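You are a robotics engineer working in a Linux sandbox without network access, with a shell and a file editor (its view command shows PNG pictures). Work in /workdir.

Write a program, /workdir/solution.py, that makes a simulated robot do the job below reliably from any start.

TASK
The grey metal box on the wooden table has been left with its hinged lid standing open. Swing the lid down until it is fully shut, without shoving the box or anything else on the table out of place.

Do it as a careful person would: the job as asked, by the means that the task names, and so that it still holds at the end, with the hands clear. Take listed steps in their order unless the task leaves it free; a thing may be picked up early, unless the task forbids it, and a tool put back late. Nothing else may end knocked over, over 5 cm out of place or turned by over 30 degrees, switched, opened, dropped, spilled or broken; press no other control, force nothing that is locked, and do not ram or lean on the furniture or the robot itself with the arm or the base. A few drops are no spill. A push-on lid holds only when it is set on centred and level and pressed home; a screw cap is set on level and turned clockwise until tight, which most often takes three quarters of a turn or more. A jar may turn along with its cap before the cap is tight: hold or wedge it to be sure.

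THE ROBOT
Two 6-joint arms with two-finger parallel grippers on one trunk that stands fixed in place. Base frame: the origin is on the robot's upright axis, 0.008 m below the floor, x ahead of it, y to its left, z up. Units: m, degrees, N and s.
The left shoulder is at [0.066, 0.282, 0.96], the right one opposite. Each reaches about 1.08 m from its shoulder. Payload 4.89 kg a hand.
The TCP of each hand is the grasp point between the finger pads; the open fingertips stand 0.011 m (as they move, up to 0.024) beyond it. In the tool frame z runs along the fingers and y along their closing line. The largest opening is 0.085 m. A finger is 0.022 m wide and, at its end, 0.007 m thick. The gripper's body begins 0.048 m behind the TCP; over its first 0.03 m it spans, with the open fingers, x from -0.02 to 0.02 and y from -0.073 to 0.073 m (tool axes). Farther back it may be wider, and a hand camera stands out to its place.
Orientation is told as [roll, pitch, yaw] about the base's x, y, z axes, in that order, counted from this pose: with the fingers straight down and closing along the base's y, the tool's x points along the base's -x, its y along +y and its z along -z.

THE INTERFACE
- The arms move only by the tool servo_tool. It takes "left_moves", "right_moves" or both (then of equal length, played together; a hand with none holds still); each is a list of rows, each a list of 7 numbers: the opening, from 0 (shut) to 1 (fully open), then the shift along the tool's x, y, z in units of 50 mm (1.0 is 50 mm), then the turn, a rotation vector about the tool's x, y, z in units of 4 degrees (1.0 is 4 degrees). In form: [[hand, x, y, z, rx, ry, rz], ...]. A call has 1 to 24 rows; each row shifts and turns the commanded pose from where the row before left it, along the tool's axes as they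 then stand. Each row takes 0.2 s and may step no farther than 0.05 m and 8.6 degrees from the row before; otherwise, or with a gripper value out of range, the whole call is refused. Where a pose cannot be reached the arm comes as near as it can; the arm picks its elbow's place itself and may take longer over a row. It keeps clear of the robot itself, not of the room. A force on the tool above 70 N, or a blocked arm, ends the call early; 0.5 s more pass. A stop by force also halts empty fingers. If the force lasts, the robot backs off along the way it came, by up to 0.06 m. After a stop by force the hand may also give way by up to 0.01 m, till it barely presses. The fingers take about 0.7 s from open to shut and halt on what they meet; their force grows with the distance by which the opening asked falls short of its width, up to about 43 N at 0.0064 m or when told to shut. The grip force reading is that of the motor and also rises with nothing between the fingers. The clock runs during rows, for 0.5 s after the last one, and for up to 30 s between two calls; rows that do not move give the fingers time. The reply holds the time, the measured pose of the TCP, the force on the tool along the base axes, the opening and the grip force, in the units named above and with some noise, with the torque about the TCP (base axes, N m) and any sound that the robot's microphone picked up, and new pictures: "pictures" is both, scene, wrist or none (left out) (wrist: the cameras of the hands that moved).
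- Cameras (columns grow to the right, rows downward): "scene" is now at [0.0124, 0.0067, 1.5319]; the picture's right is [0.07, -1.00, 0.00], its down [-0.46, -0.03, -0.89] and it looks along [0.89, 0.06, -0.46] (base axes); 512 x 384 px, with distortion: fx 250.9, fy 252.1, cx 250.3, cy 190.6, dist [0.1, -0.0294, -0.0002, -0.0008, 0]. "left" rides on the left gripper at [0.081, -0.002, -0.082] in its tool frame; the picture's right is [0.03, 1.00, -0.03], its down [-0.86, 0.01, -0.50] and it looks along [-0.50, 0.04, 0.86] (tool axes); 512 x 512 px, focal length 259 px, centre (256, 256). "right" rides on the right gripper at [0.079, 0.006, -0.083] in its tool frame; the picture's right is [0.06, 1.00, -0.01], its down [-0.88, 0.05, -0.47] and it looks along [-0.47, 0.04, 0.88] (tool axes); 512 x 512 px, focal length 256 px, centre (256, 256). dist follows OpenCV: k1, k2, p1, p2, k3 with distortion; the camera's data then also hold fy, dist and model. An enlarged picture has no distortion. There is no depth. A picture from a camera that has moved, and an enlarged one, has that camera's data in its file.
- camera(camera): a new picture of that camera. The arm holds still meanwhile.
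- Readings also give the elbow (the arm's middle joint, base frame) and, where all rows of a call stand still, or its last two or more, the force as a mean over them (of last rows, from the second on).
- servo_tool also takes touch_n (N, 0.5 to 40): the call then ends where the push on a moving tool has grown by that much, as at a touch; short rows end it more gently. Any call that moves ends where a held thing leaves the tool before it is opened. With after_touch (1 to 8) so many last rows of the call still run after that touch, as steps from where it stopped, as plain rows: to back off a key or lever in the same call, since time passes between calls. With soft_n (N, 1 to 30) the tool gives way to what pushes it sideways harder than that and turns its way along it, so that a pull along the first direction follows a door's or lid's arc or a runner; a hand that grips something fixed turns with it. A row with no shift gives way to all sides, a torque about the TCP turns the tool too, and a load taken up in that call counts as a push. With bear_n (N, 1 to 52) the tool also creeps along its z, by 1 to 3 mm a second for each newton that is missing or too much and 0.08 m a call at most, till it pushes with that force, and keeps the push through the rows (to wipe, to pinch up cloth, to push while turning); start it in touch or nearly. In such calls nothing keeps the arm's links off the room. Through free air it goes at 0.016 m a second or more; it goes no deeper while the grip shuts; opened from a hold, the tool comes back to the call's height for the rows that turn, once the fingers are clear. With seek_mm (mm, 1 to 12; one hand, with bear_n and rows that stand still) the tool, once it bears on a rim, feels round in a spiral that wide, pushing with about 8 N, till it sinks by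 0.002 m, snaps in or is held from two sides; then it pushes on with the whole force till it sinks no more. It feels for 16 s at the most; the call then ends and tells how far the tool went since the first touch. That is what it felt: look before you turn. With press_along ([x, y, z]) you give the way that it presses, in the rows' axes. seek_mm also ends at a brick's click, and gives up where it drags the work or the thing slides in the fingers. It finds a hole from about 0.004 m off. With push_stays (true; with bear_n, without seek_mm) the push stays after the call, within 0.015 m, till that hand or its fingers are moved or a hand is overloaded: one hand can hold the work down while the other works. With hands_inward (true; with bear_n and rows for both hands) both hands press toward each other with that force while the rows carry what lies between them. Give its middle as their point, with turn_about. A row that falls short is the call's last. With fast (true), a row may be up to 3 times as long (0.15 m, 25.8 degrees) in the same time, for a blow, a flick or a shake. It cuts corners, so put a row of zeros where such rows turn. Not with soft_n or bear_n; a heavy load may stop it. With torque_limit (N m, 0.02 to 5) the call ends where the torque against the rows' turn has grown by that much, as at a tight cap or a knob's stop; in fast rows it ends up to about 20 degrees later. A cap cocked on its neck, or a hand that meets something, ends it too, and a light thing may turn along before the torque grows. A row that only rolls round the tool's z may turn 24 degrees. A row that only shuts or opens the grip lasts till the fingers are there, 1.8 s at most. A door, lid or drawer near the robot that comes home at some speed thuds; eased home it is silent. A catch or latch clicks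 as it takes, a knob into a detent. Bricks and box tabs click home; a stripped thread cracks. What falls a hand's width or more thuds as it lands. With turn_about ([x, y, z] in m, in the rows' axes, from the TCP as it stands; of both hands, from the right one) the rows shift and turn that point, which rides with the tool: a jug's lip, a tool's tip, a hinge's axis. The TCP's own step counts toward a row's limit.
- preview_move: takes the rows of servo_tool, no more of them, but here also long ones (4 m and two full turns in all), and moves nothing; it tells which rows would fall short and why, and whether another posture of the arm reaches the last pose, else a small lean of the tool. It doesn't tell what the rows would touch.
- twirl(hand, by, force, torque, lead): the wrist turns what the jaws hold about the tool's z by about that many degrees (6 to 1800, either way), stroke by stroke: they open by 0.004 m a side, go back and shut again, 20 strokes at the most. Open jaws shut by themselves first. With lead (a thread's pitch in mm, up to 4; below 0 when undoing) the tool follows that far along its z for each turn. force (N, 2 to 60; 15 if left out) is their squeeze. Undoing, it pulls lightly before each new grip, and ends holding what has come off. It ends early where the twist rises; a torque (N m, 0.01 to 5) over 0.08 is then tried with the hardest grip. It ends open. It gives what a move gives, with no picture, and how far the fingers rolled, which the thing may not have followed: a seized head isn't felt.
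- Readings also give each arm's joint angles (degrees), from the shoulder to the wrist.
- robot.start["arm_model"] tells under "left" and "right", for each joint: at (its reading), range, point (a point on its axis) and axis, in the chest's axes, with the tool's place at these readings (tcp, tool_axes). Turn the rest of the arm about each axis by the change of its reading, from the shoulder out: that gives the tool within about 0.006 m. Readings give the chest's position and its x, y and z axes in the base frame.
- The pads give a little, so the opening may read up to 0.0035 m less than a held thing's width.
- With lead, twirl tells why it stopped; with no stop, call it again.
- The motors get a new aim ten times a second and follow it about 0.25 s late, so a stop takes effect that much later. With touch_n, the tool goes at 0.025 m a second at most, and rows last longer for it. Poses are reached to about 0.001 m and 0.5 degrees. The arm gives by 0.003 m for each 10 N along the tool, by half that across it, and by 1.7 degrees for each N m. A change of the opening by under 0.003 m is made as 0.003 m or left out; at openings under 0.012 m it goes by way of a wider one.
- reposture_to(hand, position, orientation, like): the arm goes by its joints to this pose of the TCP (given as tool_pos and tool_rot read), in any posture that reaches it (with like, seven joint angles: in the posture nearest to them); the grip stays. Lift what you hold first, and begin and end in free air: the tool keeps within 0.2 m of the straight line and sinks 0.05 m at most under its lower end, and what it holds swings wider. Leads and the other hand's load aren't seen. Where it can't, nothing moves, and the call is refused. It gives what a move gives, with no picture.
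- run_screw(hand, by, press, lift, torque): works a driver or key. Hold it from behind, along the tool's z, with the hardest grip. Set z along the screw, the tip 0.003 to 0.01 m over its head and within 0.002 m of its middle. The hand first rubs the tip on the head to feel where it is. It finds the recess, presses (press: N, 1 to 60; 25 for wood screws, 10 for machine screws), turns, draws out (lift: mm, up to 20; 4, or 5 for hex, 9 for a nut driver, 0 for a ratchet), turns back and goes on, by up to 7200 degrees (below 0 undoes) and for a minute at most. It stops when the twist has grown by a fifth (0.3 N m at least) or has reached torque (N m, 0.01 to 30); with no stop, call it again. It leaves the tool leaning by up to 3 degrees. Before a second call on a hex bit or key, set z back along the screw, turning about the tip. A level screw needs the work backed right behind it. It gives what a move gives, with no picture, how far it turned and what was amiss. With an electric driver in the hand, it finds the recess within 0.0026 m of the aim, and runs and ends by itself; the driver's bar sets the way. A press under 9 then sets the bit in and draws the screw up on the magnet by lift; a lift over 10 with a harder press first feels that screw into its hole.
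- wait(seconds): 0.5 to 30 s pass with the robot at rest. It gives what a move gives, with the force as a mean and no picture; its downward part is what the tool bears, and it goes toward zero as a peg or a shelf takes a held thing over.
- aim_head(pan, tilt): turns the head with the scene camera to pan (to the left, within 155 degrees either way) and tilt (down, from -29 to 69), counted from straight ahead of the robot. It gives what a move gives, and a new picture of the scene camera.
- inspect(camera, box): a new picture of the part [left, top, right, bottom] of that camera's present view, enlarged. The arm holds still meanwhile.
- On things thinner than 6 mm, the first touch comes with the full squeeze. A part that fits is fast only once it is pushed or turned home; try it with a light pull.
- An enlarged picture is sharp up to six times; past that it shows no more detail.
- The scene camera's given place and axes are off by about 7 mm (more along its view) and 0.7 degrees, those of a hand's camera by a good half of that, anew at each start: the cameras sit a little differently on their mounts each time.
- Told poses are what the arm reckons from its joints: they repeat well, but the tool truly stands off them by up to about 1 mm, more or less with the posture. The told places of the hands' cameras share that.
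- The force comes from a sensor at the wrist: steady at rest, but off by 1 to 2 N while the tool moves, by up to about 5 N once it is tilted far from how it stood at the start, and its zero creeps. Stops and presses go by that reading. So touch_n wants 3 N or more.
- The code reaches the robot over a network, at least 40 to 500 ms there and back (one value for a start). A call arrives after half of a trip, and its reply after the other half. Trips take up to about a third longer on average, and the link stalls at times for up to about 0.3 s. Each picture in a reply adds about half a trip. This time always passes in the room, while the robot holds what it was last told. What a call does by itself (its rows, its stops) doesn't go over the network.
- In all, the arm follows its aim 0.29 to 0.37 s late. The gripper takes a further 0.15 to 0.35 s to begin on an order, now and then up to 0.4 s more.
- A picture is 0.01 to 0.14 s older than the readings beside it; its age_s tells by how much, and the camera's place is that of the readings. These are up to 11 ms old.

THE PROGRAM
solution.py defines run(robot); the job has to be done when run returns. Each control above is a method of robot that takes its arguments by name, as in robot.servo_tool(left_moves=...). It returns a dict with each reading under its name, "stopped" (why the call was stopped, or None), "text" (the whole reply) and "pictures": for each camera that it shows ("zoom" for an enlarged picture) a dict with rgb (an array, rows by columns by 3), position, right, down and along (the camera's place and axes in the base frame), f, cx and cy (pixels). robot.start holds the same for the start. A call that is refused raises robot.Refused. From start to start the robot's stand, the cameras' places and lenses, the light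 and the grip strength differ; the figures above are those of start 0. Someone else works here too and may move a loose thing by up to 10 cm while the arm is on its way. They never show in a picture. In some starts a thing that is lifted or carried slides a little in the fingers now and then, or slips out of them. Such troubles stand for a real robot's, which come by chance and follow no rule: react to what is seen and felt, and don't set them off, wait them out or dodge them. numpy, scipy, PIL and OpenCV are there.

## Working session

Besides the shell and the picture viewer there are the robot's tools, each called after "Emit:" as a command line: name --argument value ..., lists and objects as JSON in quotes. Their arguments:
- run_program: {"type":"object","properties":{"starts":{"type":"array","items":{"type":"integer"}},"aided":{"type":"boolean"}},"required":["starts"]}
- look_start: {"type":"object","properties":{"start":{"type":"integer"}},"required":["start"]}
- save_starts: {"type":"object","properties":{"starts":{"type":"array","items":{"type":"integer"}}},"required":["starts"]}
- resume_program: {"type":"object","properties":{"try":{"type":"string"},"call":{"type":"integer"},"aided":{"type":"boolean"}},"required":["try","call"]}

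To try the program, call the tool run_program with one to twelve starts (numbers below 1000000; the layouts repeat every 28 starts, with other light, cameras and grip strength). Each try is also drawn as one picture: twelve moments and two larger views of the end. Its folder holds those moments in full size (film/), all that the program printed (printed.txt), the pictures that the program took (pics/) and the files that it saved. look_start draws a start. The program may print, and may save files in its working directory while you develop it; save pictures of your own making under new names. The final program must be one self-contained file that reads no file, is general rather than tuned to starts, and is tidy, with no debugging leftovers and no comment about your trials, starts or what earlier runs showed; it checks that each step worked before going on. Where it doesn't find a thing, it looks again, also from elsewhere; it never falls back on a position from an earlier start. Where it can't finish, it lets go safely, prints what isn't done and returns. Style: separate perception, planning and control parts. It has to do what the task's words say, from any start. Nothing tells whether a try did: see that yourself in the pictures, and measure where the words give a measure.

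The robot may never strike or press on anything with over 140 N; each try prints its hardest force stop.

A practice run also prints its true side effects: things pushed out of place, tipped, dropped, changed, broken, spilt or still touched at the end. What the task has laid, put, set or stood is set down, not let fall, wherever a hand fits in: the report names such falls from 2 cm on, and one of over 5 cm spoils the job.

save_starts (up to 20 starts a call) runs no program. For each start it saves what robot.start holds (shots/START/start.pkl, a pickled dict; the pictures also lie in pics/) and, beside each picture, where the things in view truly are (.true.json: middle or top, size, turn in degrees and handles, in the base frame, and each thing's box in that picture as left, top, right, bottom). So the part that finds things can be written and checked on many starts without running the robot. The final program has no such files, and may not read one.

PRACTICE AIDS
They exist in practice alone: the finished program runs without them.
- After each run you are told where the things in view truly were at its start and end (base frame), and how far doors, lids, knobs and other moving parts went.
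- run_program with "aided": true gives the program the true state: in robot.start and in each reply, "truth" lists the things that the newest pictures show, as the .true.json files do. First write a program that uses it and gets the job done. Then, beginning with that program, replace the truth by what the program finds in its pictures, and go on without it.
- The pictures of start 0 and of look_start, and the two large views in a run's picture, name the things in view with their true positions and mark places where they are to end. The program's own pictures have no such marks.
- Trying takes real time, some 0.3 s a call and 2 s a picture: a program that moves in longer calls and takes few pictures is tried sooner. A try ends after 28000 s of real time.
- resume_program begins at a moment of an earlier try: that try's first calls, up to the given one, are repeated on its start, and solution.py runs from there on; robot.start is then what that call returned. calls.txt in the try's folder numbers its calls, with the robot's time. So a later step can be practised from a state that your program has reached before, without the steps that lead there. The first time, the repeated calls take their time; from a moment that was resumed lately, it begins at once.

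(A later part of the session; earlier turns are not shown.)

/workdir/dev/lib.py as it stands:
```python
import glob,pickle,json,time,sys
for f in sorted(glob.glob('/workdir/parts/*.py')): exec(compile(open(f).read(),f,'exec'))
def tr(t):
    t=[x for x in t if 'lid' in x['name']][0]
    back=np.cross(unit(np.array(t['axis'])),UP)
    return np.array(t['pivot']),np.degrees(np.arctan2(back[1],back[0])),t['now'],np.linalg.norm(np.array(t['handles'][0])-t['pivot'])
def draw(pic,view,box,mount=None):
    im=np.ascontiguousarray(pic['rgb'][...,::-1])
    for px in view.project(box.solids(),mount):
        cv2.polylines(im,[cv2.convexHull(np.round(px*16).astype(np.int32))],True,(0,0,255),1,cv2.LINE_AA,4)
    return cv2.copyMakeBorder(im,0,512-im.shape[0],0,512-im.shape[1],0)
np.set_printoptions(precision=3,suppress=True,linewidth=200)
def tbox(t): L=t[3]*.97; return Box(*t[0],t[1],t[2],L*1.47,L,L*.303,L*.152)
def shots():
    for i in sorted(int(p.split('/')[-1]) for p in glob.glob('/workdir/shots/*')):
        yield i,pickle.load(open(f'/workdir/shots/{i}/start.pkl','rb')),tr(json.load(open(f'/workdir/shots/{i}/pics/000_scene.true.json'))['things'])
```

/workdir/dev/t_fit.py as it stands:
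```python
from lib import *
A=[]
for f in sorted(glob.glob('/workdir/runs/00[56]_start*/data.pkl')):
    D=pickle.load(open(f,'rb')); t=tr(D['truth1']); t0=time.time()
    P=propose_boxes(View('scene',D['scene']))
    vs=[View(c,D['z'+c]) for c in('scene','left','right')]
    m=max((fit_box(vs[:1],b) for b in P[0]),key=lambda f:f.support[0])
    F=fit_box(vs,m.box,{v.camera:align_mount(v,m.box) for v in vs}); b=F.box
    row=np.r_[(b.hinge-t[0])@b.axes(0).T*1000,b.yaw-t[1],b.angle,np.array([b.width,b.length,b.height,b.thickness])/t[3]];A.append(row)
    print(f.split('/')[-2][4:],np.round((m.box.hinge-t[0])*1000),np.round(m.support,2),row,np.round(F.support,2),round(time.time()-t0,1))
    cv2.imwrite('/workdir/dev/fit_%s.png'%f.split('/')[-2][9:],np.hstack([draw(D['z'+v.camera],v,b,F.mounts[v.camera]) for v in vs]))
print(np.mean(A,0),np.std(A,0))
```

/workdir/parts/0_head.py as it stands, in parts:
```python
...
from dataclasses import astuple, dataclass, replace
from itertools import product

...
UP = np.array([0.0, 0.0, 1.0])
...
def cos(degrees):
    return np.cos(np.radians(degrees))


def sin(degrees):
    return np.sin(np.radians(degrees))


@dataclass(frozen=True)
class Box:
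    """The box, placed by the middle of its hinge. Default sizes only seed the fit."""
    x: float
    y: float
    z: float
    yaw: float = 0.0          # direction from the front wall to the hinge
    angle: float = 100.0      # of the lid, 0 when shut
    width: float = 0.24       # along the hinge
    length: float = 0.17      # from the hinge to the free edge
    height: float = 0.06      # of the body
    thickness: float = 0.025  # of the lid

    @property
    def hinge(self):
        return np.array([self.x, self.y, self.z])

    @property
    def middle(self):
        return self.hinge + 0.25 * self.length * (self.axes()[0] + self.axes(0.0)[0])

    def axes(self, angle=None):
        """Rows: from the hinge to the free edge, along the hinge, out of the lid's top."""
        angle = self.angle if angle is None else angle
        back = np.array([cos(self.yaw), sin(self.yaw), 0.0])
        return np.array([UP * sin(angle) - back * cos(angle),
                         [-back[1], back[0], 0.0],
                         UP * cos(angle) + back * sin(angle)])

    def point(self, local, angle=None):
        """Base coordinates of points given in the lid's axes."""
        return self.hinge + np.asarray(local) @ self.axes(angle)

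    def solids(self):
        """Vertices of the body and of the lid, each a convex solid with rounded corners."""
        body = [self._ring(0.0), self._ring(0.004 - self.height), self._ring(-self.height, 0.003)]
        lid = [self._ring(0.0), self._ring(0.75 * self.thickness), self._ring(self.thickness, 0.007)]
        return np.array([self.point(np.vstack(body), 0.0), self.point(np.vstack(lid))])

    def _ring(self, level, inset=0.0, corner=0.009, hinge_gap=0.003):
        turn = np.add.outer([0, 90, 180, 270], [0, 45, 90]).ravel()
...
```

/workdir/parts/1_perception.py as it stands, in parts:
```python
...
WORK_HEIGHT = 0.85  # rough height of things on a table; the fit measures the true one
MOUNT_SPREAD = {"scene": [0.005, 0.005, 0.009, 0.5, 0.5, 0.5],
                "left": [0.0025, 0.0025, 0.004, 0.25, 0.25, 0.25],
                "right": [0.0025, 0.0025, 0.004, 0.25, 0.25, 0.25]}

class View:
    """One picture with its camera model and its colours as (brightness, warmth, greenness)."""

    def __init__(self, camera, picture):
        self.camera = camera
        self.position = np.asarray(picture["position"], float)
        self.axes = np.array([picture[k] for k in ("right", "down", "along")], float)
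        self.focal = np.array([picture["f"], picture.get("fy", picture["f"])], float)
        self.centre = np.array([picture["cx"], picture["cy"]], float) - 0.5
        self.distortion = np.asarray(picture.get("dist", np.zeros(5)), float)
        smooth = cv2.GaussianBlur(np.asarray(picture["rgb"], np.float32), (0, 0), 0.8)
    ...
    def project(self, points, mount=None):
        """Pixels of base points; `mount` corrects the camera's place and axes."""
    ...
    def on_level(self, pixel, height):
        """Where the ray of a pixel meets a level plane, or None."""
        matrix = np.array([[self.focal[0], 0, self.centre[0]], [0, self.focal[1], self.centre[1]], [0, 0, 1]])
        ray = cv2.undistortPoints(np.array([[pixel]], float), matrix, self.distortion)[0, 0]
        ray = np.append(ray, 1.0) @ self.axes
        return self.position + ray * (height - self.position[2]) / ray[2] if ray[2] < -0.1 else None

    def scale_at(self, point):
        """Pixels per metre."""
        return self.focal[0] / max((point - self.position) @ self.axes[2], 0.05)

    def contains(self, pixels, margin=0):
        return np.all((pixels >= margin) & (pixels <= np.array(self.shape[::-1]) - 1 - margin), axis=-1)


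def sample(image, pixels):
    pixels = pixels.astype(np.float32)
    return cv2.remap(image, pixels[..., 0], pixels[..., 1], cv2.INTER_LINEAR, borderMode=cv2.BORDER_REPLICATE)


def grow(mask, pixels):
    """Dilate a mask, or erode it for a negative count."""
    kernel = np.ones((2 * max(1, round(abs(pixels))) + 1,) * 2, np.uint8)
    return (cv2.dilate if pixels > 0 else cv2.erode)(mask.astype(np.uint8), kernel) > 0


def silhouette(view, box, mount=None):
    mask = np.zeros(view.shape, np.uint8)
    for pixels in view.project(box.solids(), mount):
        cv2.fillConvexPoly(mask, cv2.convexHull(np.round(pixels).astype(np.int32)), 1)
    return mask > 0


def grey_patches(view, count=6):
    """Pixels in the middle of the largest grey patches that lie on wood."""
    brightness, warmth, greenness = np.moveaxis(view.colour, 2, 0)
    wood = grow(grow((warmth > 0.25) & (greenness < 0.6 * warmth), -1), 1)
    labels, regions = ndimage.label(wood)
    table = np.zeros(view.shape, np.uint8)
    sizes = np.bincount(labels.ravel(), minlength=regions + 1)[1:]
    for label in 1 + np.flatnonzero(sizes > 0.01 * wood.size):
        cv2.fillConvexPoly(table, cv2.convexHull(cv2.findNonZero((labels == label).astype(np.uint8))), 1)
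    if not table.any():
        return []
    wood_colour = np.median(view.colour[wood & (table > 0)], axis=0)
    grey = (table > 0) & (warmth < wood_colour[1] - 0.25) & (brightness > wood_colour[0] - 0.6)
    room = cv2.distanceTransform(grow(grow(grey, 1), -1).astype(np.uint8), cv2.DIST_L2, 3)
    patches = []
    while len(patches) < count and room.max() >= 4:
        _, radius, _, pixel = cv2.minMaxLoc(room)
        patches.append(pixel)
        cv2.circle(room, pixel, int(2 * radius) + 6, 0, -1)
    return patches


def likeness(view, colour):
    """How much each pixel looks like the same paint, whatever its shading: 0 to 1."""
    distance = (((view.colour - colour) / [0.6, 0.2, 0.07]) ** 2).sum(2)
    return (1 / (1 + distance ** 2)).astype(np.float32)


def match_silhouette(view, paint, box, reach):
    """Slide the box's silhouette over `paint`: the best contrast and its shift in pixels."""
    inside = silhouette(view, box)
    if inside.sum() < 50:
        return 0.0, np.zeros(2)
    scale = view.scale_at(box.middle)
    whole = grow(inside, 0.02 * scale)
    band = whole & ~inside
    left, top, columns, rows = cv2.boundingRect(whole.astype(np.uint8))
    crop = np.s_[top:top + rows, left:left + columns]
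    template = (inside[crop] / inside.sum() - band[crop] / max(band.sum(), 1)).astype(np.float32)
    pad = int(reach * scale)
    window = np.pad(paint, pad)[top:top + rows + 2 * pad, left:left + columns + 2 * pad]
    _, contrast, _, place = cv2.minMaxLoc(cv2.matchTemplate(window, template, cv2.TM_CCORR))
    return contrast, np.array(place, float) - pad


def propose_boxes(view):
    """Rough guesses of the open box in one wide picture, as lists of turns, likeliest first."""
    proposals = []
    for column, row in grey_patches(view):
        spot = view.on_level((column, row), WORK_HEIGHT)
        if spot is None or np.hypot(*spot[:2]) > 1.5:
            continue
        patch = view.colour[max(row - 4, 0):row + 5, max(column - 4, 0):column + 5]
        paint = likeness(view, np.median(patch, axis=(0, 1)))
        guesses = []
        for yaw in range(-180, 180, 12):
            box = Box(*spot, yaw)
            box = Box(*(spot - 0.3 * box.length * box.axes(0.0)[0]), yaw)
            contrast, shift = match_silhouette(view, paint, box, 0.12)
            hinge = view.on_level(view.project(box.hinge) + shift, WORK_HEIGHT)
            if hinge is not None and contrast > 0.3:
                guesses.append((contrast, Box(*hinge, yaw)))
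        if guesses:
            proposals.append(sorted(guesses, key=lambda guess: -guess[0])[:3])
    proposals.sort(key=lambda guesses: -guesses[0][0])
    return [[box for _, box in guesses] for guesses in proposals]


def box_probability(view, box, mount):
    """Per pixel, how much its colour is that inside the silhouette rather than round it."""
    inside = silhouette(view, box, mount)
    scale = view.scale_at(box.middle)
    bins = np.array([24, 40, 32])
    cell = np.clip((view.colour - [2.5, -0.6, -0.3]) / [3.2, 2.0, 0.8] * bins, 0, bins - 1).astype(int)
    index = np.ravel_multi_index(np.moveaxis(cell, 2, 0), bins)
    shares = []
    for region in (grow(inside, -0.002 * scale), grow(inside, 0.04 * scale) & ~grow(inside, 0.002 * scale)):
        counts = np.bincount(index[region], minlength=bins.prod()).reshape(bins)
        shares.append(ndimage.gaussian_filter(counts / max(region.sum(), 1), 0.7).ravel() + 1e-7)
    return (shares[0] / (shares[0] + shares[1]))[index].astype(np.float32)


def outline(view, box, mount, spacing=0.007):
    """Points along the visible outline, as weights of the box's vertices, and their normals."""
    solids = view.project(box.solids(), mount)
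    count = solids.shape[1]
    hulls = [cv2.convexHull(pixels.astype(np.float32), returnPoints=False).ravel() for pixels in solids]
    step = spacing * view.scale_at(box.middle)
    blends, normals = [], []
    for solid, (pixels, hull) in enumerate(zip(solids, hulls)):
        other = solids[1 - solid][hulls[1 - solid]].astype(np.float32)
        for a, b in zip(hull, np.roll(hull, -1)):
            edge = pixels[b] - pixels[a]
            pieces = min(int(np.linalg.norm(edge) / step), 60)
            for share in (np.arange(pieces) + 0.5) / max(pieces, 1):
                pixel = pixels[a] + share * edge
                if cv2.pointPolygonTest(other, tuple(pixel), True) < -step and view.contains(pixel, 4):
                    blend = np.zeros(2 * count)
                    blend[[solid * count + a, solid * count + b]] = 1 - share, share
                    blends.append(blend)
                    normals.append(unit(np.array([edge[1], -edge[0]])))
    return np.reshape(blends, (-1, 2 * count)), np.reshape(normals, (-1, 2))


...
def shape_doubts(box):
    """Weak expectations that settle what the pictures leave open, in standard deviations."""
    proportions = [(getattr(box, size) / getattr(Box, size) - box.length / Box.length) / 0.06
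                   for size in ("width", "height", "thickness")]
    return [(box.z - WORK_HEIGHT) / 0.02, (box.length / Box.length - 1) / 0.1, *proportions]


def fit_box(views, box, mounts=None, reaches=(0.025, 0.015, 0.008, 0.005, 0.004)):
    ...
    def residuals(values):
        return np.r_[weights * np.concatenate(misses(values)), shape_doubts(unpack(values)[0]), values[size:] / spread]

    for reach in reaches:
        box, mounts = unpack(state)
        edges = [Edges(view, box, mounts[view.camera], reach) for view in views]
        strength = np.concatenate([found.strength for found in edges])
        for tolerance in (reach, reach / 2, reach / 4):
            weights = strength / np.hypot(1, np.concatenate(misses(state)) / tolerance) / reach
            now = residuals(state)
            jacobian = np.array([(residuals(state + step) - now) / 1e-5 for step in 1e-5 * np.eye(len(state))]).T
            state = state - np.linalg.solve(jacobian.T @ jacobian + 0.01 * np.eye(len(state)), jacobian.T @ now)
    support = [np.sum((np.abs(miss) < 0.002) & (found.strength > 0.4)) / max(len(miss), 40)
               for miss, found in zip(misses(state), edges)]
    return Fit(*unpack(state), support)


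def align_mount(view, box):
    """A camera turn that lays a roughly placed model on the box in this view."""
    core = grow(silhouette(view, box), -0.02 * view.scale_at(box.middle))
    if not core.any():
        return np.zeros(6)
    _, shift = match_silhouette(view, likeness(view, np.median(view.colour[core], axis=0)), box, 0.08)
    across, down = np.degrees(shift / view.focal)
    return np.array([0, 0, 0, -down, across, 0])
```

```bash
cd /workdir; python - <<'E'
import re
p='parts/1_perception.py'; s=open(p).read()
a=s.index('def likeness'); b=s.index('def match_silhouette')
s=s[:a]+'''def likeness(view, colour):
    """Per pixel, 0 to 1: neither much darker, warmer nor greener than this grey paint."""
    excess = ((view.colour - colour) / [-0.75, 0.2, 0.07]).max(axis=2)
    return np.clip(1.5 - excess, 0, 1).astype(np.float32)


def paint_map(view, box, mount=None):
    """Likeness to the colour that the view shows inside the model's silhouette."""
    inside = view.colour[silhouette(view, box, mount)]
    if not len(inside):
        return np.zeros(view.shape, np.float32)
    lit = inside[inside[:, 0] >= np.percentile(inside[:, 0], 80) - 0.6]
    return likeness(view, np.median(lit, axis=0))


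'''+s[b:]
a=s.index('def box_probability'); b=s.index('def outline')
s=s[:a]+s[b:]
s=s.replace('box_probability(view, box, mount)','paint_map(view, box, mount)').replace('probability','paint')
s=s.replace('''    brightness, warmth, greenness = np.moveaxis(view.colour, 2, 0)
    wood = grow(grow((warmth > 0.25) & (greenness < 0.6 * warmth), -1), 1)''','''    colour = view.colour - np.median(view.colour, axis=(0, 1))
    brightness, warmth, greenness = np.moveaxis(colour, 2, 0)
    wood = grow(grow((warmth > 0.18) & (greenness < 0.5 * warmth), -1), 1)''')
s=s.replace('''    wood_colour = np.median(view.colour[wood & (table > 0)], axis=0)
    grey = (table > 0) & (warmth < wood_colour[1] - 0.25) & (brightness > wood_colour[0] - 0.6)''','''    wood_colour = np.median(colour[wood & (table > 0)], axis=0)
    grey = (table > 0) & (warmth < wood_colour[1] - 0.2) & (brightness > wood_colour[0] - 0.65)''')
a=s.index('    core = grow(silhouette(view, box), -0.02'); b=s.index('    across, down')
s=s[:a]+'    _, shift = match_silhouette(view, paint_map(view, box), box, 0.08)\n'+s[b:]
s=s.replace('/ tolerance) / reach','/ tolerance) / 0.004').replace('box.length / Box.length) / 0.06','box.length / Box.length) / 0.03')
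open(p,'w').write(s)
p='parts/0_head.py'; s=open(p).read()
s=s.replace('width: float = 0.24 ','width: float = 0.25 ').replace('height: float = 0.06 ','height: float = 0.052').replace('thickness: float = 0.025','thickness: float = 0.026')
open(p,'w').write(s)
E
cd dev; cat > t_coarse.py <<'E'
from lib import *
for i,st,t in shots():
    t0=time.time(); v=View('scene',st['pictures']['scene']); P=propose_boxes(v)
    if not P or np.linalg.norm(P[0][0].hinge-t[0])>.055 or abs(P[0][0].yaw-t[1])>13:
        print(i,len(P),(np.round((P[0][0].hinge-t[0])*1000),[round(b.yaw-t[1]) for b in P[0]]) if P else None,round(time.time()-t0,2))
E
python t_coarse.py; python t_fit.py
```

```text
3 5 (array([-16.,  -8.,  -9.]), [15, 3, -9]) 0.34
6 3 (array([104.,  11.,   3.]), [-191, 1, -179]) 0.16
22 6 (array([116.,  33.,  -5.]), [-191, -203, -179]) 0.31
27 5 (array([2., 7., 5.]), [-13, -1, 11]) 0.3
42 3 (array([95.,  3.,  0.]), [180, -168, 0]) 0.15
46 1 (array([112., -27., -15.]), [175, -173, -5]) 0.06
49 3 (array([108., -17., -17.]), [5, -7, 17]) 0.14
50 4 (array([116.,  12.,  -5.]), [-191, 1, -203]) 0.35
55 5 (array([-9.,  4.,  5.]), [-13, -1, 11]) 0.33
72 3 (array([ 58., -15., -12.]), [-8, 4, -20]) 0.24
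74 5 (array([160.,  -8., -15.]), [175, -173, 7]) 0.23
77 5 (array([ 84., -24., -17.]), [5, -7, 17]) 0.32
78 2 (array([ 80., -17.,  -5.]), [-191, -203, -179]) 0.23
81 3 (array([103.,  -5., -13.]), [-193, -1, -181]) 0.2
83 2 (array([ 2., 10.,  5.]), [-13, -1, 11]) 0.15
95 6 (array([116.,  36., -11.]), [-197, -185, -5]) 0.32
start0 [ 21.   6. -12.] [0.76] [  1.097   0.445   5.85   -0.142 103.45    1.393   0.967   0.294   0.147] [0.76 0.82 0.56] 1.1
start1 [ 3. 21. -4.] [0.74] [  3.155   0.661   5.105   0.097 105.499   1.424   0.966   0.286   0.149] [0.83 0.77 0.71] 1.1
start10 [-10.  12.   2.] [0.88] [  0.608  -1.055   8.051   0.509 104.152   1.403   0.956   0.289   0.146] [0.88 0.62 0.67] 1.1
start11 [ 18. -10.  -7.] [0.77] [ -2.277  -3.467  -1.386   0.401 104.631   1.434   0.973   0.288   0.15 ] [0.77 0.87 0.76] 1.3
start2 [-6. -9.  3.] [0.81] [  2.333   2.212   0.983  -0.136 103.298   1.419   0.968   0.291   0.149] [0.8  0.77 0.78] 1.1
start3 [ -5.  -3. -13.] [0.85] [  1.005   2.48    3.527  -0.353 104.882   1.42    0.965   0.285   0.149] [0.82 0.88 0.8 ] 1.2
start4 [-12.  -3.   5.] [0.93] [ -2.078  -1.56    3.898  -0.349 104.544   1.419   0.97    0.29    0.148] [0.92 0.82 0.88] 1.3
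start5 [-20. -11.  -7.] [0.82] [  4.06   -0.909   3.123   0.333 105.265   1.422   0.967   0.289   0.148] [0.85 0.84 0.78] 1.2
start6 [6. 7. 5.] [0.88] [ -2.786   4.468   0.295  -0.357 103.833   1.424   0.969   0.292   0.149] [0.89 0.69 0.64] 1.1
start7 [20.  6. -9.] [0.82] [ -4.619   1.919   9.308  -0.11  105.646   1.427   0.953   0.282   0.146] [0.8  0.82 0.59] 1.2
start8 [ 7. -2. -3.] [0.82] [ -3.751   0.999   0.782  -0.193 105.829   1.432   0.973   0.289   0.151] [0.75 0.87 0.6 ] 1.0
start9 [-20.  -2.   1.] [0.88] [ 10.056   1.14    7.857   0.763 103.995   1.391   0.947   0.287   0.144] [0.87 0.74 0.7 ] 1.3
start12 [29.  7.  0.] [0.8] [  5.56    8.008   3.963   0.316 104.24    1.419   0.965   0.29    0.149] [0.81 0.72 0.71] 1.3
start13 [-5.  7. -7.] [0.89] [  0.501  -1.836   3.919   0.263 103.439   1.421   0.964   0.292   0.148] [0.89 0.7  0.8 ] 1.2
start14 [-21.   7.   2.] [0.88] [ -2.796   2.669   0.171   0.064 104.313   1.419   0.971   0.292   0.149] [0.85 0.76 0.53] 1.3
start15 [-6. -0. -3.] [0.89] [  1.775   1.712  -3.152  -0.134 104.162   1.417   0.965   0.292   0.147] [0.89 0.49 0.74] 1.3
start17 [12.  1. -3.] [0.82] [  1.701   1.66    2.227   0.197 103.699   1.436   0.98    0.293   0.151] [0.8  0.92 0.88] 1.3
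start18 [ 12.  -3. -14.] [0.88] [  0.787   3.815   0.636   0.375 104.15    1.429   0.975   0.294   0.149] [0.89 0.71 0.57] 1.1
start20 [ 15. -11.  -1.] [0.75] [  3.557  -3.278   4.373  -0.011 105.786   1.437   0.969   0.281   0.151] [0.74 0.92 0.53] 1.2
start21 [  1.   6. -14.] [0.77] [ 11.168   4.398   7.736  -0.004 104.105   1.409   0.964   0.293   0.147] [0.75 0.74 0.49] 1.1
start22 [11.  8.  1.] [0.77] [ -6.411   0.026   2.675   0.268 104.121   1.439   0.975   0.289   0.151] [0.75 0.89 0.87] 1.3
start25 [17. 22. -7.] [0.8] [ -6.552   4.017  -5.197  -0.325 103.469   1.434   0.985   0.294   0.152] [0.82 0.85 0.72] 1.1
start26 [-0. 13. -8.] [0.82] [ -0.606  -3.202   1.215  -0.292 104.556   1.404   0.971   0.295   0.148] [0.66 0.72 0.73] 1.3
start27 [1. 2. 1.] [0.9] [ -2.798   3.633  -4.769  -0.136 104.593   1.438   0.98    0.293   0.15 ] [0.81 0.85 0.81] 1.2
[  0.529   1.206   2.55    0.044 104.402   1.421   0.968   0.29    0.149] [4.363 2.766 3.776 0.302 0.739 0.013 0.008 0.004 0.002]
```

```bash
cd /workdir/dev; cat > t_v.py <<'E'
from lib import *
o=[];o2=[]
for s,c in ((21,'right'),(15,'left'),(9,'left')):
    D=pickle.load(open(glob.glob(f'/workdir/runs/00[56]_start{s}/data.pkl')[0],'rb')); b=tbox(tr(D['truth1']))
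    v=View(c,D['z'+c]); m=align_mount(v,b)
    k=1 if c=='left' else 2
    o.append(cv2.imread(f'fit_{s}.png')[:,512*k:512*k+512]); o2.append(np.dstack([(paint_map(v,b,m)*255).astype(np.uint8)]*3))
cv2.imwrite('v.png',np.vstack([np.hstack(o),np.hstack(o2)]))
E
python t_v.py
```

```text
(no output)
```

View /workdir/dev/v.png

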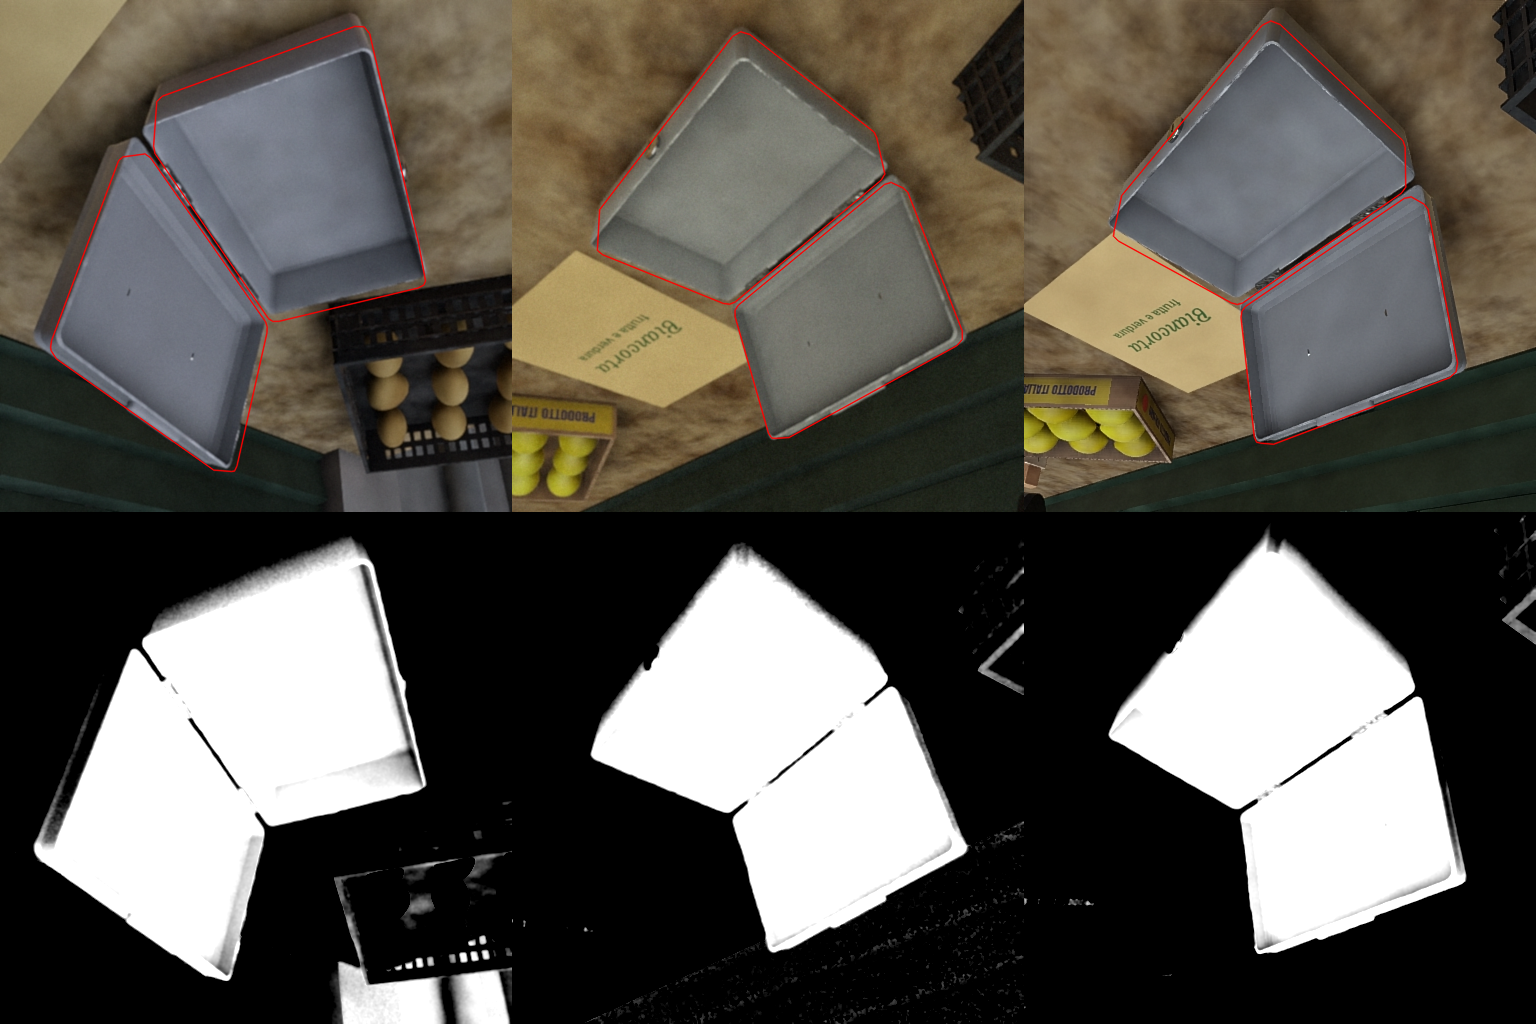

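```bash
cd /workdir; python - <<'E'
p='parts/0_head.py'; s=open(p).read()
a=s.index('@dataclass(frozen=True)')
s=s[:a]+'''@dataclass(frozen=True)
class Box:
    """The box, placed by the middle of its hinge. Default sizes only seed the fit."""
    x: float
    y: float
    z: float
    yaw: float = 0.0          # direction from the front wall to the hinge
    angle: float = 100.0      # of the lid, 0 when shut
    width: float = 0.25       # along the hinge
    length: float = 0.17      # from the hinge to the free edge
    height: float = 0.055     # of the body
    thickness: float = 0.023  # of the lid

    @property
    def hinge(self):
        return np.array([self.x, self.y, self.z])

    @property
    def middle(self):
        return self.hinge + 0.25 * self.length * (self.axes()[0] + self.axes(0.0)[0]) - 0.25 * self.height * UP

    def axes(self, angle=None):
        """Rows: from the hinge to the free edge, along the hinge, out of the lid's top."""
        angle = self.angle if angle is None else angle
        back = np.array([cos(self.yaw), sin(self.yaw), 0.0])
        return np.array([UP * sin(angle) - back * cos(angle),
                         [-back[1], back[0], 0.0],
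                         UP * cos(angle) + back * sin(angle)])

    def point(self, local, angle=None):
        """Base coordinates of points given in the lid's axes."""
        return self.hinge + np.asarray(local) @ self.axes(angle)

    def blocks(self, hinge_gap=0.003):
        """Body and lid as cuboids: their axes, and their low and high corners from the hinge."""
        def block(angle, bottom, top):
            return (self.axes(angle), np.array([hinge_gap, -self.width / 2, bottom]),
                    np.array([self.length, self.width / 2, top]))
        return block(0.0, -self.height, 0.0), block(self.angle, 0.0, self.thickness)

    def scaled(self, factor):
        return Box(*astuple(self)[:5], *(factor * np.array(astuple(self)[5:])))

    def placed(self, hinge):
        return Box(*hinge, *astuple(self)[3:])

    def turned(self, degrees):
        box = replace(self, yaw=self.yaw + degrees)
        return box.placed(box.hinge + self.middle - box.middle)


'''
open(p,'w').write(s)
p='parts/1_perception.py'; s=open(p).read()
a=s.index('def sample(')
s=s[:a].rstrip()+'''

    @cached_property
    def edge_maps(self):
        """At half size, for each of eight directions: the strength of edges across it."""
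        small = cv2.resize(self.colour * EDGE_GAINS, None, fx=0.5, fy=0.5, interpolation=cv2.INTER_AREA)
        across, down = (cv2.Sobel(small, -1, *order) / 8 for order in ((1, 0), (0, 1)))
        slopes = [np.linalg.norm(across * cos(turn) + down * sin(turn), axis=2) for turn in np.arange(8) * 22.5]
        maps = [saturate(np.maximum(slopes[k] - slopes[k - 4], 0), 0.06) for k in range(8)]
        return np.array([cv2.GaussianBlur(strength, (0, 0), 0.8) for strength in maps], np.float32)


def saturate(value, half):
    return value ** 2 / (value ** 2 + half ** 2)


def grow(mask, pixels):
    """Dilate a mask, or erode it for a negative count."""
    kernel = np.ones((2 * max(1, round(abs(pixels))) + 1,) * 2, np.uint8)
    return (cv2.dilate if pixels > 0 else cv2.erode)(mask.astype(np.uint8), kernel) > 0


def silhouette(view, box, mount=None):
    mask = np.zeros(view.shape, np.uint8)
    for axes, low, high in box.blocks():
        pixels = view.project(box.hinge + np.array(list(product(*zip(low, high)))) @ axes, mount)
        cv2.fillConvexPoly(mask, cv2.convexHull(np.round(pixels).astype(np.int32)), 1)
    return mask > 0


'''+s[s.index('def grey_patches'):s.index('def paint_map')]+s[s.index('def match_silhouette'):s.index('def propose_boxes')]+'''def propose_boxes(view):
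    """Rough guesses of the open box in one wide picture, likeliest first."""
    guesses = []
    for column, row in grey_patches(view):
        spot = view.on_level((column, row), WORK_HEIGHT)
        if spot is None or np.hypot(*spot[:2]) > 1.5:
            continue
        patch = view.colour[max(row - 4, 0):row + 5, max(column - 4, 0):column + 5]
        paint = likeness(view, np.median(patch, axis=(0, 1)))
        for yaw in range(-180, 180, 12):
            box = Box(*spot, yaw)
            box = box.placed(spot - 0.3 * box.length * box.axes(0.0)[0])
            contrast, shift = match_silhouette(view, paint, box, 0.16)
            hinge = view.on_level(view.project(box.hinge) + shift, WORK_HEIGHT)
            if hinge is not None and contrast > 0.35:
                guesses.append((contrast, box.placed(hinge)))
    distinct = []
    for _, box in sorted(guesses, key=lambda guess: -guess[0]):
        if all(np.linalg.norm(box.middle - other.middle) > 0.08 or cos(box.yaw - other.yaw) < cos(30)
               for other in distinct):
            distinct.append(box)
    return distinct


def visible_edges(view, box, mount, spacing=0.015, corner=0.01):
    """Points on the level edges of body and lid: pixels, normals, weights (0 where hidden).

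    The rims count most, since the outer walls mirror the table and show weak edges.
    """
    count_along, count_across = round(Box.width / spacing), round(Box.length / spacing)
    points, directions, weights = [], [], []
    blocks = box.blocks()
    for axes, low, high in blocks:
        for level, (runs, count), end in product((low[2], high[2]), ((0, count_across), (1, count_along)), (low, high)):
            local = np.tile([end[0], end[1], level], (count, 1))
            span = high[runs] - low[runs] - 2 * corner
            local[:, runs] = low[runs] + corner + span * (np.arange(count) + 0.5) / count
            points.append(local @ axes)
            directions.append(np.tile(axes[runs], (count, 1)))
            weights.append(np.full(count, 1.0 if level == 0.0 else 0.5))
    points, directions, weights = (np.concatenate(part) for part in (points, directions, weights))
    for axes, low, high in blocks:
        start = points @ axes.T
        ray = (view.position - box.hinge) @ axes.T - start + 1e-9
        crossings = np.array([(low + 0.001 - start) / ray, (high - 0.001 - start) / ray])
        weights[np.maximum(crossings.min(0).max(1), 0) < crossings.max(0).min(1)] = 0.0
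    pixels = view.project(box.hinge + points, mount)
    along = view.project(box.hinge + points + 0.001 * directions, mount) - pixels
    normals = along[:, ::-1] * [1, -1] / (np.linalg.norm(along, axis=1, keepdims=True) + 1e-9)
    return pixels, normals, weights * view.contains(pixels, 3)


def match_edges(view, boxes, mount, reach):
    """Slide the edges of each box over the view: scores, and best shifts in pixels."""
    pad = max(1, int(reach * view.scale_at(boxes[0].middle) / 2))
    maps = np.pad(view.edge_maps, ((0, 0), (pad, pad), (pad, pad)))
    scores, shifts = [], []
    for box in boxes:
        pixels, normals, weights = visible_edges(view, box, mount)
        seen = weights > 0
        cells = np.round(pixels[seen] / 2 - 0.25).astype(int)
        turns = np.round(np.arctan2(normals[seen, 1], normals[seen, 0]) * 8 / np.pi).astype(int) % 8
        total = np.zeros((2 * pad + 1,) * 2, np.float32)
        for (column, row), turn, weight in zip(cells, turns, weights[seen].astype(np.float32)):
            total += weight * maps[turn, row:row + 2 * pad + 1, column:column + 2 * pad + 1]
        _, best, _, place = cv2.minMaxLoc(total)
        scores.append(best - CHANCE_EDGE * weights.sum())
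        shifts.append(2.0 * (np.array(place) - pad))
    return np.array(scores), np.array(shifts)


class Edges:
    """The edges that one view shows within `reach` metres of the model's."""

    def __init__(self, view, box, mount, reach):
        self.view = view
        self.scale = view.scale_at(box.middle)
        pixels, self.normals, self.weights = visible_edges(view, box, mount)
        span = max(3.0, reach * self.scale)
        offsets = np.arange(-span, span + 0.1, 0.5)
        beside = np.linspace(-0.006, 0.006, 5)[:, None, None] * self.scale * self.normals[:, ::-1] * [1, -1]
        lines = ((pixels + beside)[:, :, None] + offsets[:, None] * self.normals[:, None]).astype(np.float32)
        profile = np.mean([cv2.remap(view.colour, line, None, cv2.INTER_LINEAR, borderMode=cv2.BORDER_REPLICATE)
                           for line in lines], axis=0)
        slope = np.linalg.norm(np.gradient(profile * EDGE_GAINS, 0.5, axis=1), axis=2)
        best = np.argmax(slope * np.exp(-(offsets / span) ** 2), axis=1)
        self.strength = saturate(slope[np.arange(len(best)), best], 0.04)
        self.targets = pixels + offsets[best, None] * self.normals

    def misses(self, box, mount):
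        """How far each edge lies from the model's, in metres at the box."""
        return ((visible_edges(self.view, box, mount)[0] - self.targets) * self.normals).sum(1) / self.scale

    def support(self, box, mount):
        """The share of the model's visible edges that the picture confirms."""
        hits = (np.abs(self.misses(box, mount)) < 0.0025) & (self.strength > 0.35)
        return self.weights[hits].sum() / max(self.weights.sum(), 30.0)


@dataclass
class Fit:
    box: Box
    mounts: dict   # per camera: correction of its place and axes
    support: list  # per view


def shape_doubts(box):
    """Weak expectations that settle what the pictures leave open, in standard deviations."""
    proportions = [(getattr(box, size) / getattr(Box, size) - box.length / Box.length) / 0.03
                   for size in ("width", "height", "thickness")]
    return [(box.z - WORK_HEIGHT) / 0.02, (box.length / Box.length - 1) / 0.1, *proportions]


def fit_box(views, box, mounts, reaches=(0.008, 0.005, 0.004, 0.003)):
    """Fit the box, and small errors of the cameras' mounts, to its edges in all views."""
    spread = np.concatenate(list(MOUNT_SPREAD.values()))
    state = np.concatenate([astuple(box), *[mounts.get(camera, np.zeros(6)) for camera in MOUNT_SPREAD]])
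    size = len(astuple(box))

    def unpack(values):
        return Box(*values[:size]), dict(zip(MOUNT_SPREAD, values[size:].reshape(-1, 6)))

    def residuals(values):
        model, corrections = unpack(values)
        misses = [found.misses(model, corrections[found.view.camera]) for found in edges]
        return np.concatenate([*misses, shape_doubts(model), values[size:] / spread])

    for reach in reaches:
        box, mounts = unpack(state)
        edges = [Edges(view, box, mounts[view.camera], reach) for view in views]
        trust = np.concatenate([found.weights * found.strength for found in edges]) / 0.002
        now = residuals(state)
        jacobian = np.array([(residuals(state + step) - now) / 1e-5 for step in 1e-5 * np.eye(len(state))]).T
        step, weights = np.zeros(len(state)), np.ones(len(now))
        for tolerance in reach / np.array([1, 2, 3, 3]):
            weights[:len(trust)] = trust / np.hypot(1, (now + jacobian @ step)[:len(trust)] / tolerance)
            weighted = jacobian * weights[:, None]
            step = -np.linalg.solve(weighted.T @ weighted + 0.01 * np.eye(len(state)), weighted.T @ (weights * now))
        state = state + step
    box, mounts = unpack(state)
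    return Fit(box, mounts, [found.support(box, mounts[found.view.camera]) for found in edges])


def sharpen_guess(view, guess, turns=range(-20, 21, 4), angles=(-8, 0, 8), factors=(0.9, 0.95, 1, 1.05, 1.1)):
    """Fit the box in one close picture, from a guess that may be well off."""
    boxes = [replace(guess, angle=guess.angle + angle).scaled(factor).turned(turn)
             for turn, angle, factor in product(turns, angles, factors)]
    scores, shifts = match_edges(view, boxes, None, 0.06)
    fits = []
    for index in np.argsort(-scores)[:2]:
        box = boxes[index]
        hinge = view.on_level(view.project(box.hinge) + shifts[index], box.z)
        fits.append(fit_box([view], box if hinge is None else box.placed(hinge), {}))
    return max(fits, key=lambda fit: fit.support[0])


def triangulate(views, box):
    """Fit the box in views from several cameras, from a guess of the right shape and turn."""
    mounts = {}
    for view in views:
        scores, shifts = match_edges(view, [box.scaled(factor) for factor in (0.96, 1, 1.04)], None, 0.06)
        across, down = np.degrees(shifts[np.argmax(scores)] / view.focal)
        mounts[view.camera] = np.array([0, 0, 0, -down, across, 0])
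    return fit_box(views, box, mounts, (0.012, 0.008, 0.005, 0.004, 0.003))


'''
s=s.replace('''

class View:''','''
EDGE_GAINS = np.array([1, 1.5, 3], np.float32)  # brightness, warmth, greenness
CHANCE_EDGE = 0.15  # edge strength that a wrongly placed line meets by chance


class View:''',1).replace('0.25]}\n\nEDGE','0.25]}\nEDGE')
s=s.replace('''        across, down = np.degrees(shifts[np.argmax(scores)] / view.focal)
        mounts[view.camera] = np.array([0, 0, 0, -down, across, 0])''','''        mounts[view.camera] = np.r_[shifts[np.argmax(scores)] / view.scale_at(box.middle), 0, 0, 0, 0]''')
open(p,'w').write(s)
E
sed -i 's/^from itertools import product/from functools import cached_property\nfrom itertools import product/' parts/0_head.py
cd dev; python - <<'E'
s=open('lib.py').read()
a=s.index('    for px in view'); b=s.index('    return cv2.copy')
s=s[:a]+'''    px,n,w=visible_edges(view,box,mount)
    for p,q,k in zip(px,n,w):
        if k: t=q[::-1]*[1,-1]*3; cv2.line(im,tuple(((p-t)*16).astype(int)),tuple(((p+t)*16).astype(int)),(0,0,255),1,cv2.LINE_AA,4)
'''+s[b:]
open('lib.py','w').write(s)
s=open('t_fit.py').read()
s=s.replace("m=max((fit_box(vs[:1],b) for b in P[0]),key=lambda f:f.support[0])","ms=[sharpen_guess(vs[0],b) for b in P[:3]]; m=max(ms,key=lambda f:f.support[0])")
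s=s.replace("fit_box(vs,m.box,{v.camera:align_mount(v,m.box) for v in vs})","triangulate(vs,m.box)").replace("np.round(m.support,2)","[(round(k.box.yaw-t[1]),round(float(k.support[0]),2)) for k in ms]")
open('t_fit.py','w').write(s)
E
python t_fit.py
```

```text
start0 [ 22.   1. -13.] [(0, 0.97), (-4, 0.74), (15, 0.6)] [ -0.561  -3.366  -0.996  -0.125 105.582   1.436   0.968   0.306   0.131] [0.9  0.93 0.91] 1.4
start1 [-14.  14.  -3.] [(1, 0.97), (-6, 0.62), (14, 0.52)] [  1.054  -0.789  -1.566   0.366 104.619   1.438   0.978   0.313   0.132] [0.98 0.95 0.94] 1.4
start10 [-12.  11.   1.] [(0, 0.99), (-180, 0.93), (1, 0.92)] [ -0.566   0.319   1.887   0.01  104.836   1.432   0.968   0.307   0.131] [0.9  0.94 0.95] 1.4
start11 [ -7. -12.  -6.] [(0, 0.95), (-193, 0.65), (2, 0.84)] [ -0.367  -2.881  -3.      0.574 103.995   1.433   0.977   0.311   0.132] [0.98 0.99 0.95] 1.5
start2 [-6. -7.  1.] [(0, 0.94), (-1, 0.97), (19, 0.5)] [  6.164   0.798   1.574  -0.018 104.606   1.435   0.965   0.303   0.131] [0.91 0.92 0.95] 1.4
start3 [-16.  -6. -12.] [(0, 0.98), (-15, 0.63), (9, 0.63)] [  1.315   1.928   0.054  -0.197 103.822   1.422   0.974   0.31    0.132] [0.95 0.98 0.97] 1.5
start4 [-12.  -3.   2.] [(1, 1.0), (-118, 0.4), (175, 0.73)] [ -2.928   0.048  -0.464   0.001 104.84    1.444   0.976   0.312   0.132] [0.96 0.93 0.98] 1.5
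start5 [-13. -12. -10.] [(0, 0.98), (12, 0.64), (-115, 0.56)] [  1.742   1.977  -3.488   0.75  105.048   1.44    0.978   0.31    0.132] [0.94 0.96 0.98] 1.5
start6 [-1.  5.  5.] [(-182, 0.91), (0, 0.98), (176, 0.71)] [ -1.587   3.457  -1.605   0.005 103.879   1.43    0.976   0.312   0.132] [0.99 0.93 0.95] 1.2
start7 [ 8. -1. -8.] [(0, 1.0), (0, 0.89), (90, 0.44)] [ -5.476  -2.97   -1.263   0.096 104.552   1.44    0.985   0.316   0.132] [1.   0.95 0.95] 1.4
start8 [-8. -8. -3.] [(0, 1.0), (-2, 0.78), (90, 0.54)] [ -6.122  -1.473  -6.687   0.107 104.773   1.445   0.989   0.317   0.133] [0.99 0.98 0.98] 1.2
start9 [-24.  -4.  -1.] [(0, 0.98), (5, 0.85), (-177, 0.78)] [  7.735   3.557   2.4     0.263 104.66    1.422   0.961   0.305   0.13 ] [0.93 0.89 0.95] 1.5
start12 [17.  6.  0.] [(1, 0.94), (-184, 0.81), (177, 0.7)] [  7.805   6.762   3.494   0.624 104.62    1.431   0.968   0.308   0.131] [0.91 0.91 0.96] 1.4
start13 [-12.   5.  -8.] [(1, 0.98), (-180, 0.78), (-1, 0.89)] [  2.973  -1.016   1.635   0.394 104.821   1.438   0.967   0.307   0.131] [0.95 0.9  0.92] 1.3
start14 [-20.   5.   2.] [(0, 0.94), (184, 0.84), (-178, 0.71)] [ -3.952  -0.486  -5.098   0.13  104.356   1.45    0.983   0.315   0.133] [0.92 0.9  0.93] 1.4
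start15 [-2.  0. -6.] [(0, 0.99), (-179, 0.8), (-1, 0.9)] [  2.601   2.631  -5.382  -0.39  104.787   1.436   0.968   0.304   0.131] [0.91 0.92 0.98] 1.5
start17 [ 5.  2. -4.] [(0, 0.93), (-1, 0.93), (17, 0.5)] [  2.769   0.932   0.483   0.316 104.182   1.441   0.981   0.309   0.133] [0.88 0.92 0.95] 1.5
start18 [ 11.  -3. -14.] [(0, 0.97), (187, 0.77), (0, 0.98)] [  1.287   0.75   -2.252   0.144 104.945   1.45    0.979   0.311   0.132] [0.91 0.91 0.95] 1.2
start20 [-9. -9.  1.] [(0, 0.9), (110, 0.0), (-13, 0.55)] [  2.633  -5.153  -2.249   0.15  104.437   1.444   0.986   0.317   0.133] [0.99 0.95 0.94] 1.5
start21 [ -1.   6. -14.] [(0, 0.95), (197, 0.64), (0, 0.93)] [  4.049   1.541  -4.76    0.14  104.679   1.45    0.982   0.315   0.133] [0.96 0.93 0.96] 1.4
start22 [ 1.  6. -0.] [(0, 0.95), (-193, 0.71), (-4, 0.77)] [ -1.581   1.675   3.322   0.536 103.697   1.429   0.978   0.312   0.132] [0.94 0.93 0.96] 1.5
start25 [ 7. 22. -7.] [(0, 0.98), (-185, 0.81), (175, 0.73)] [ -9.555   5.981 -10.959  -0.389 104.379   1.484   0.995   0.315   0.135] [0.91 0.87 0.94] 1.3
start26 [14.  6. -8.] [(1, 0.88), (8, 0.62), (180, 0.72)] [ -2.122  -0.636  -4.943  -0.146 104.969   1.439   0.97    0.308   0.131] [0.88 0.97 0.94] 1.5
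start27 [-6.  4. -1.] [(1, 0.96), (1, 0.96), (-50, 0.5)] [ -3.703   5.563 -10.236   0.217 104.749   1.458   0.99    0.312   0.132] [0.93 0.95 0.98] 1.5
[  0.15    0.798  -2.087   0.148 104.576   1.44    0.977   0.311   0.132] [4.18  2.909 3.787 0.291 0.423 0.013 0.009 0.004 0.001]
```

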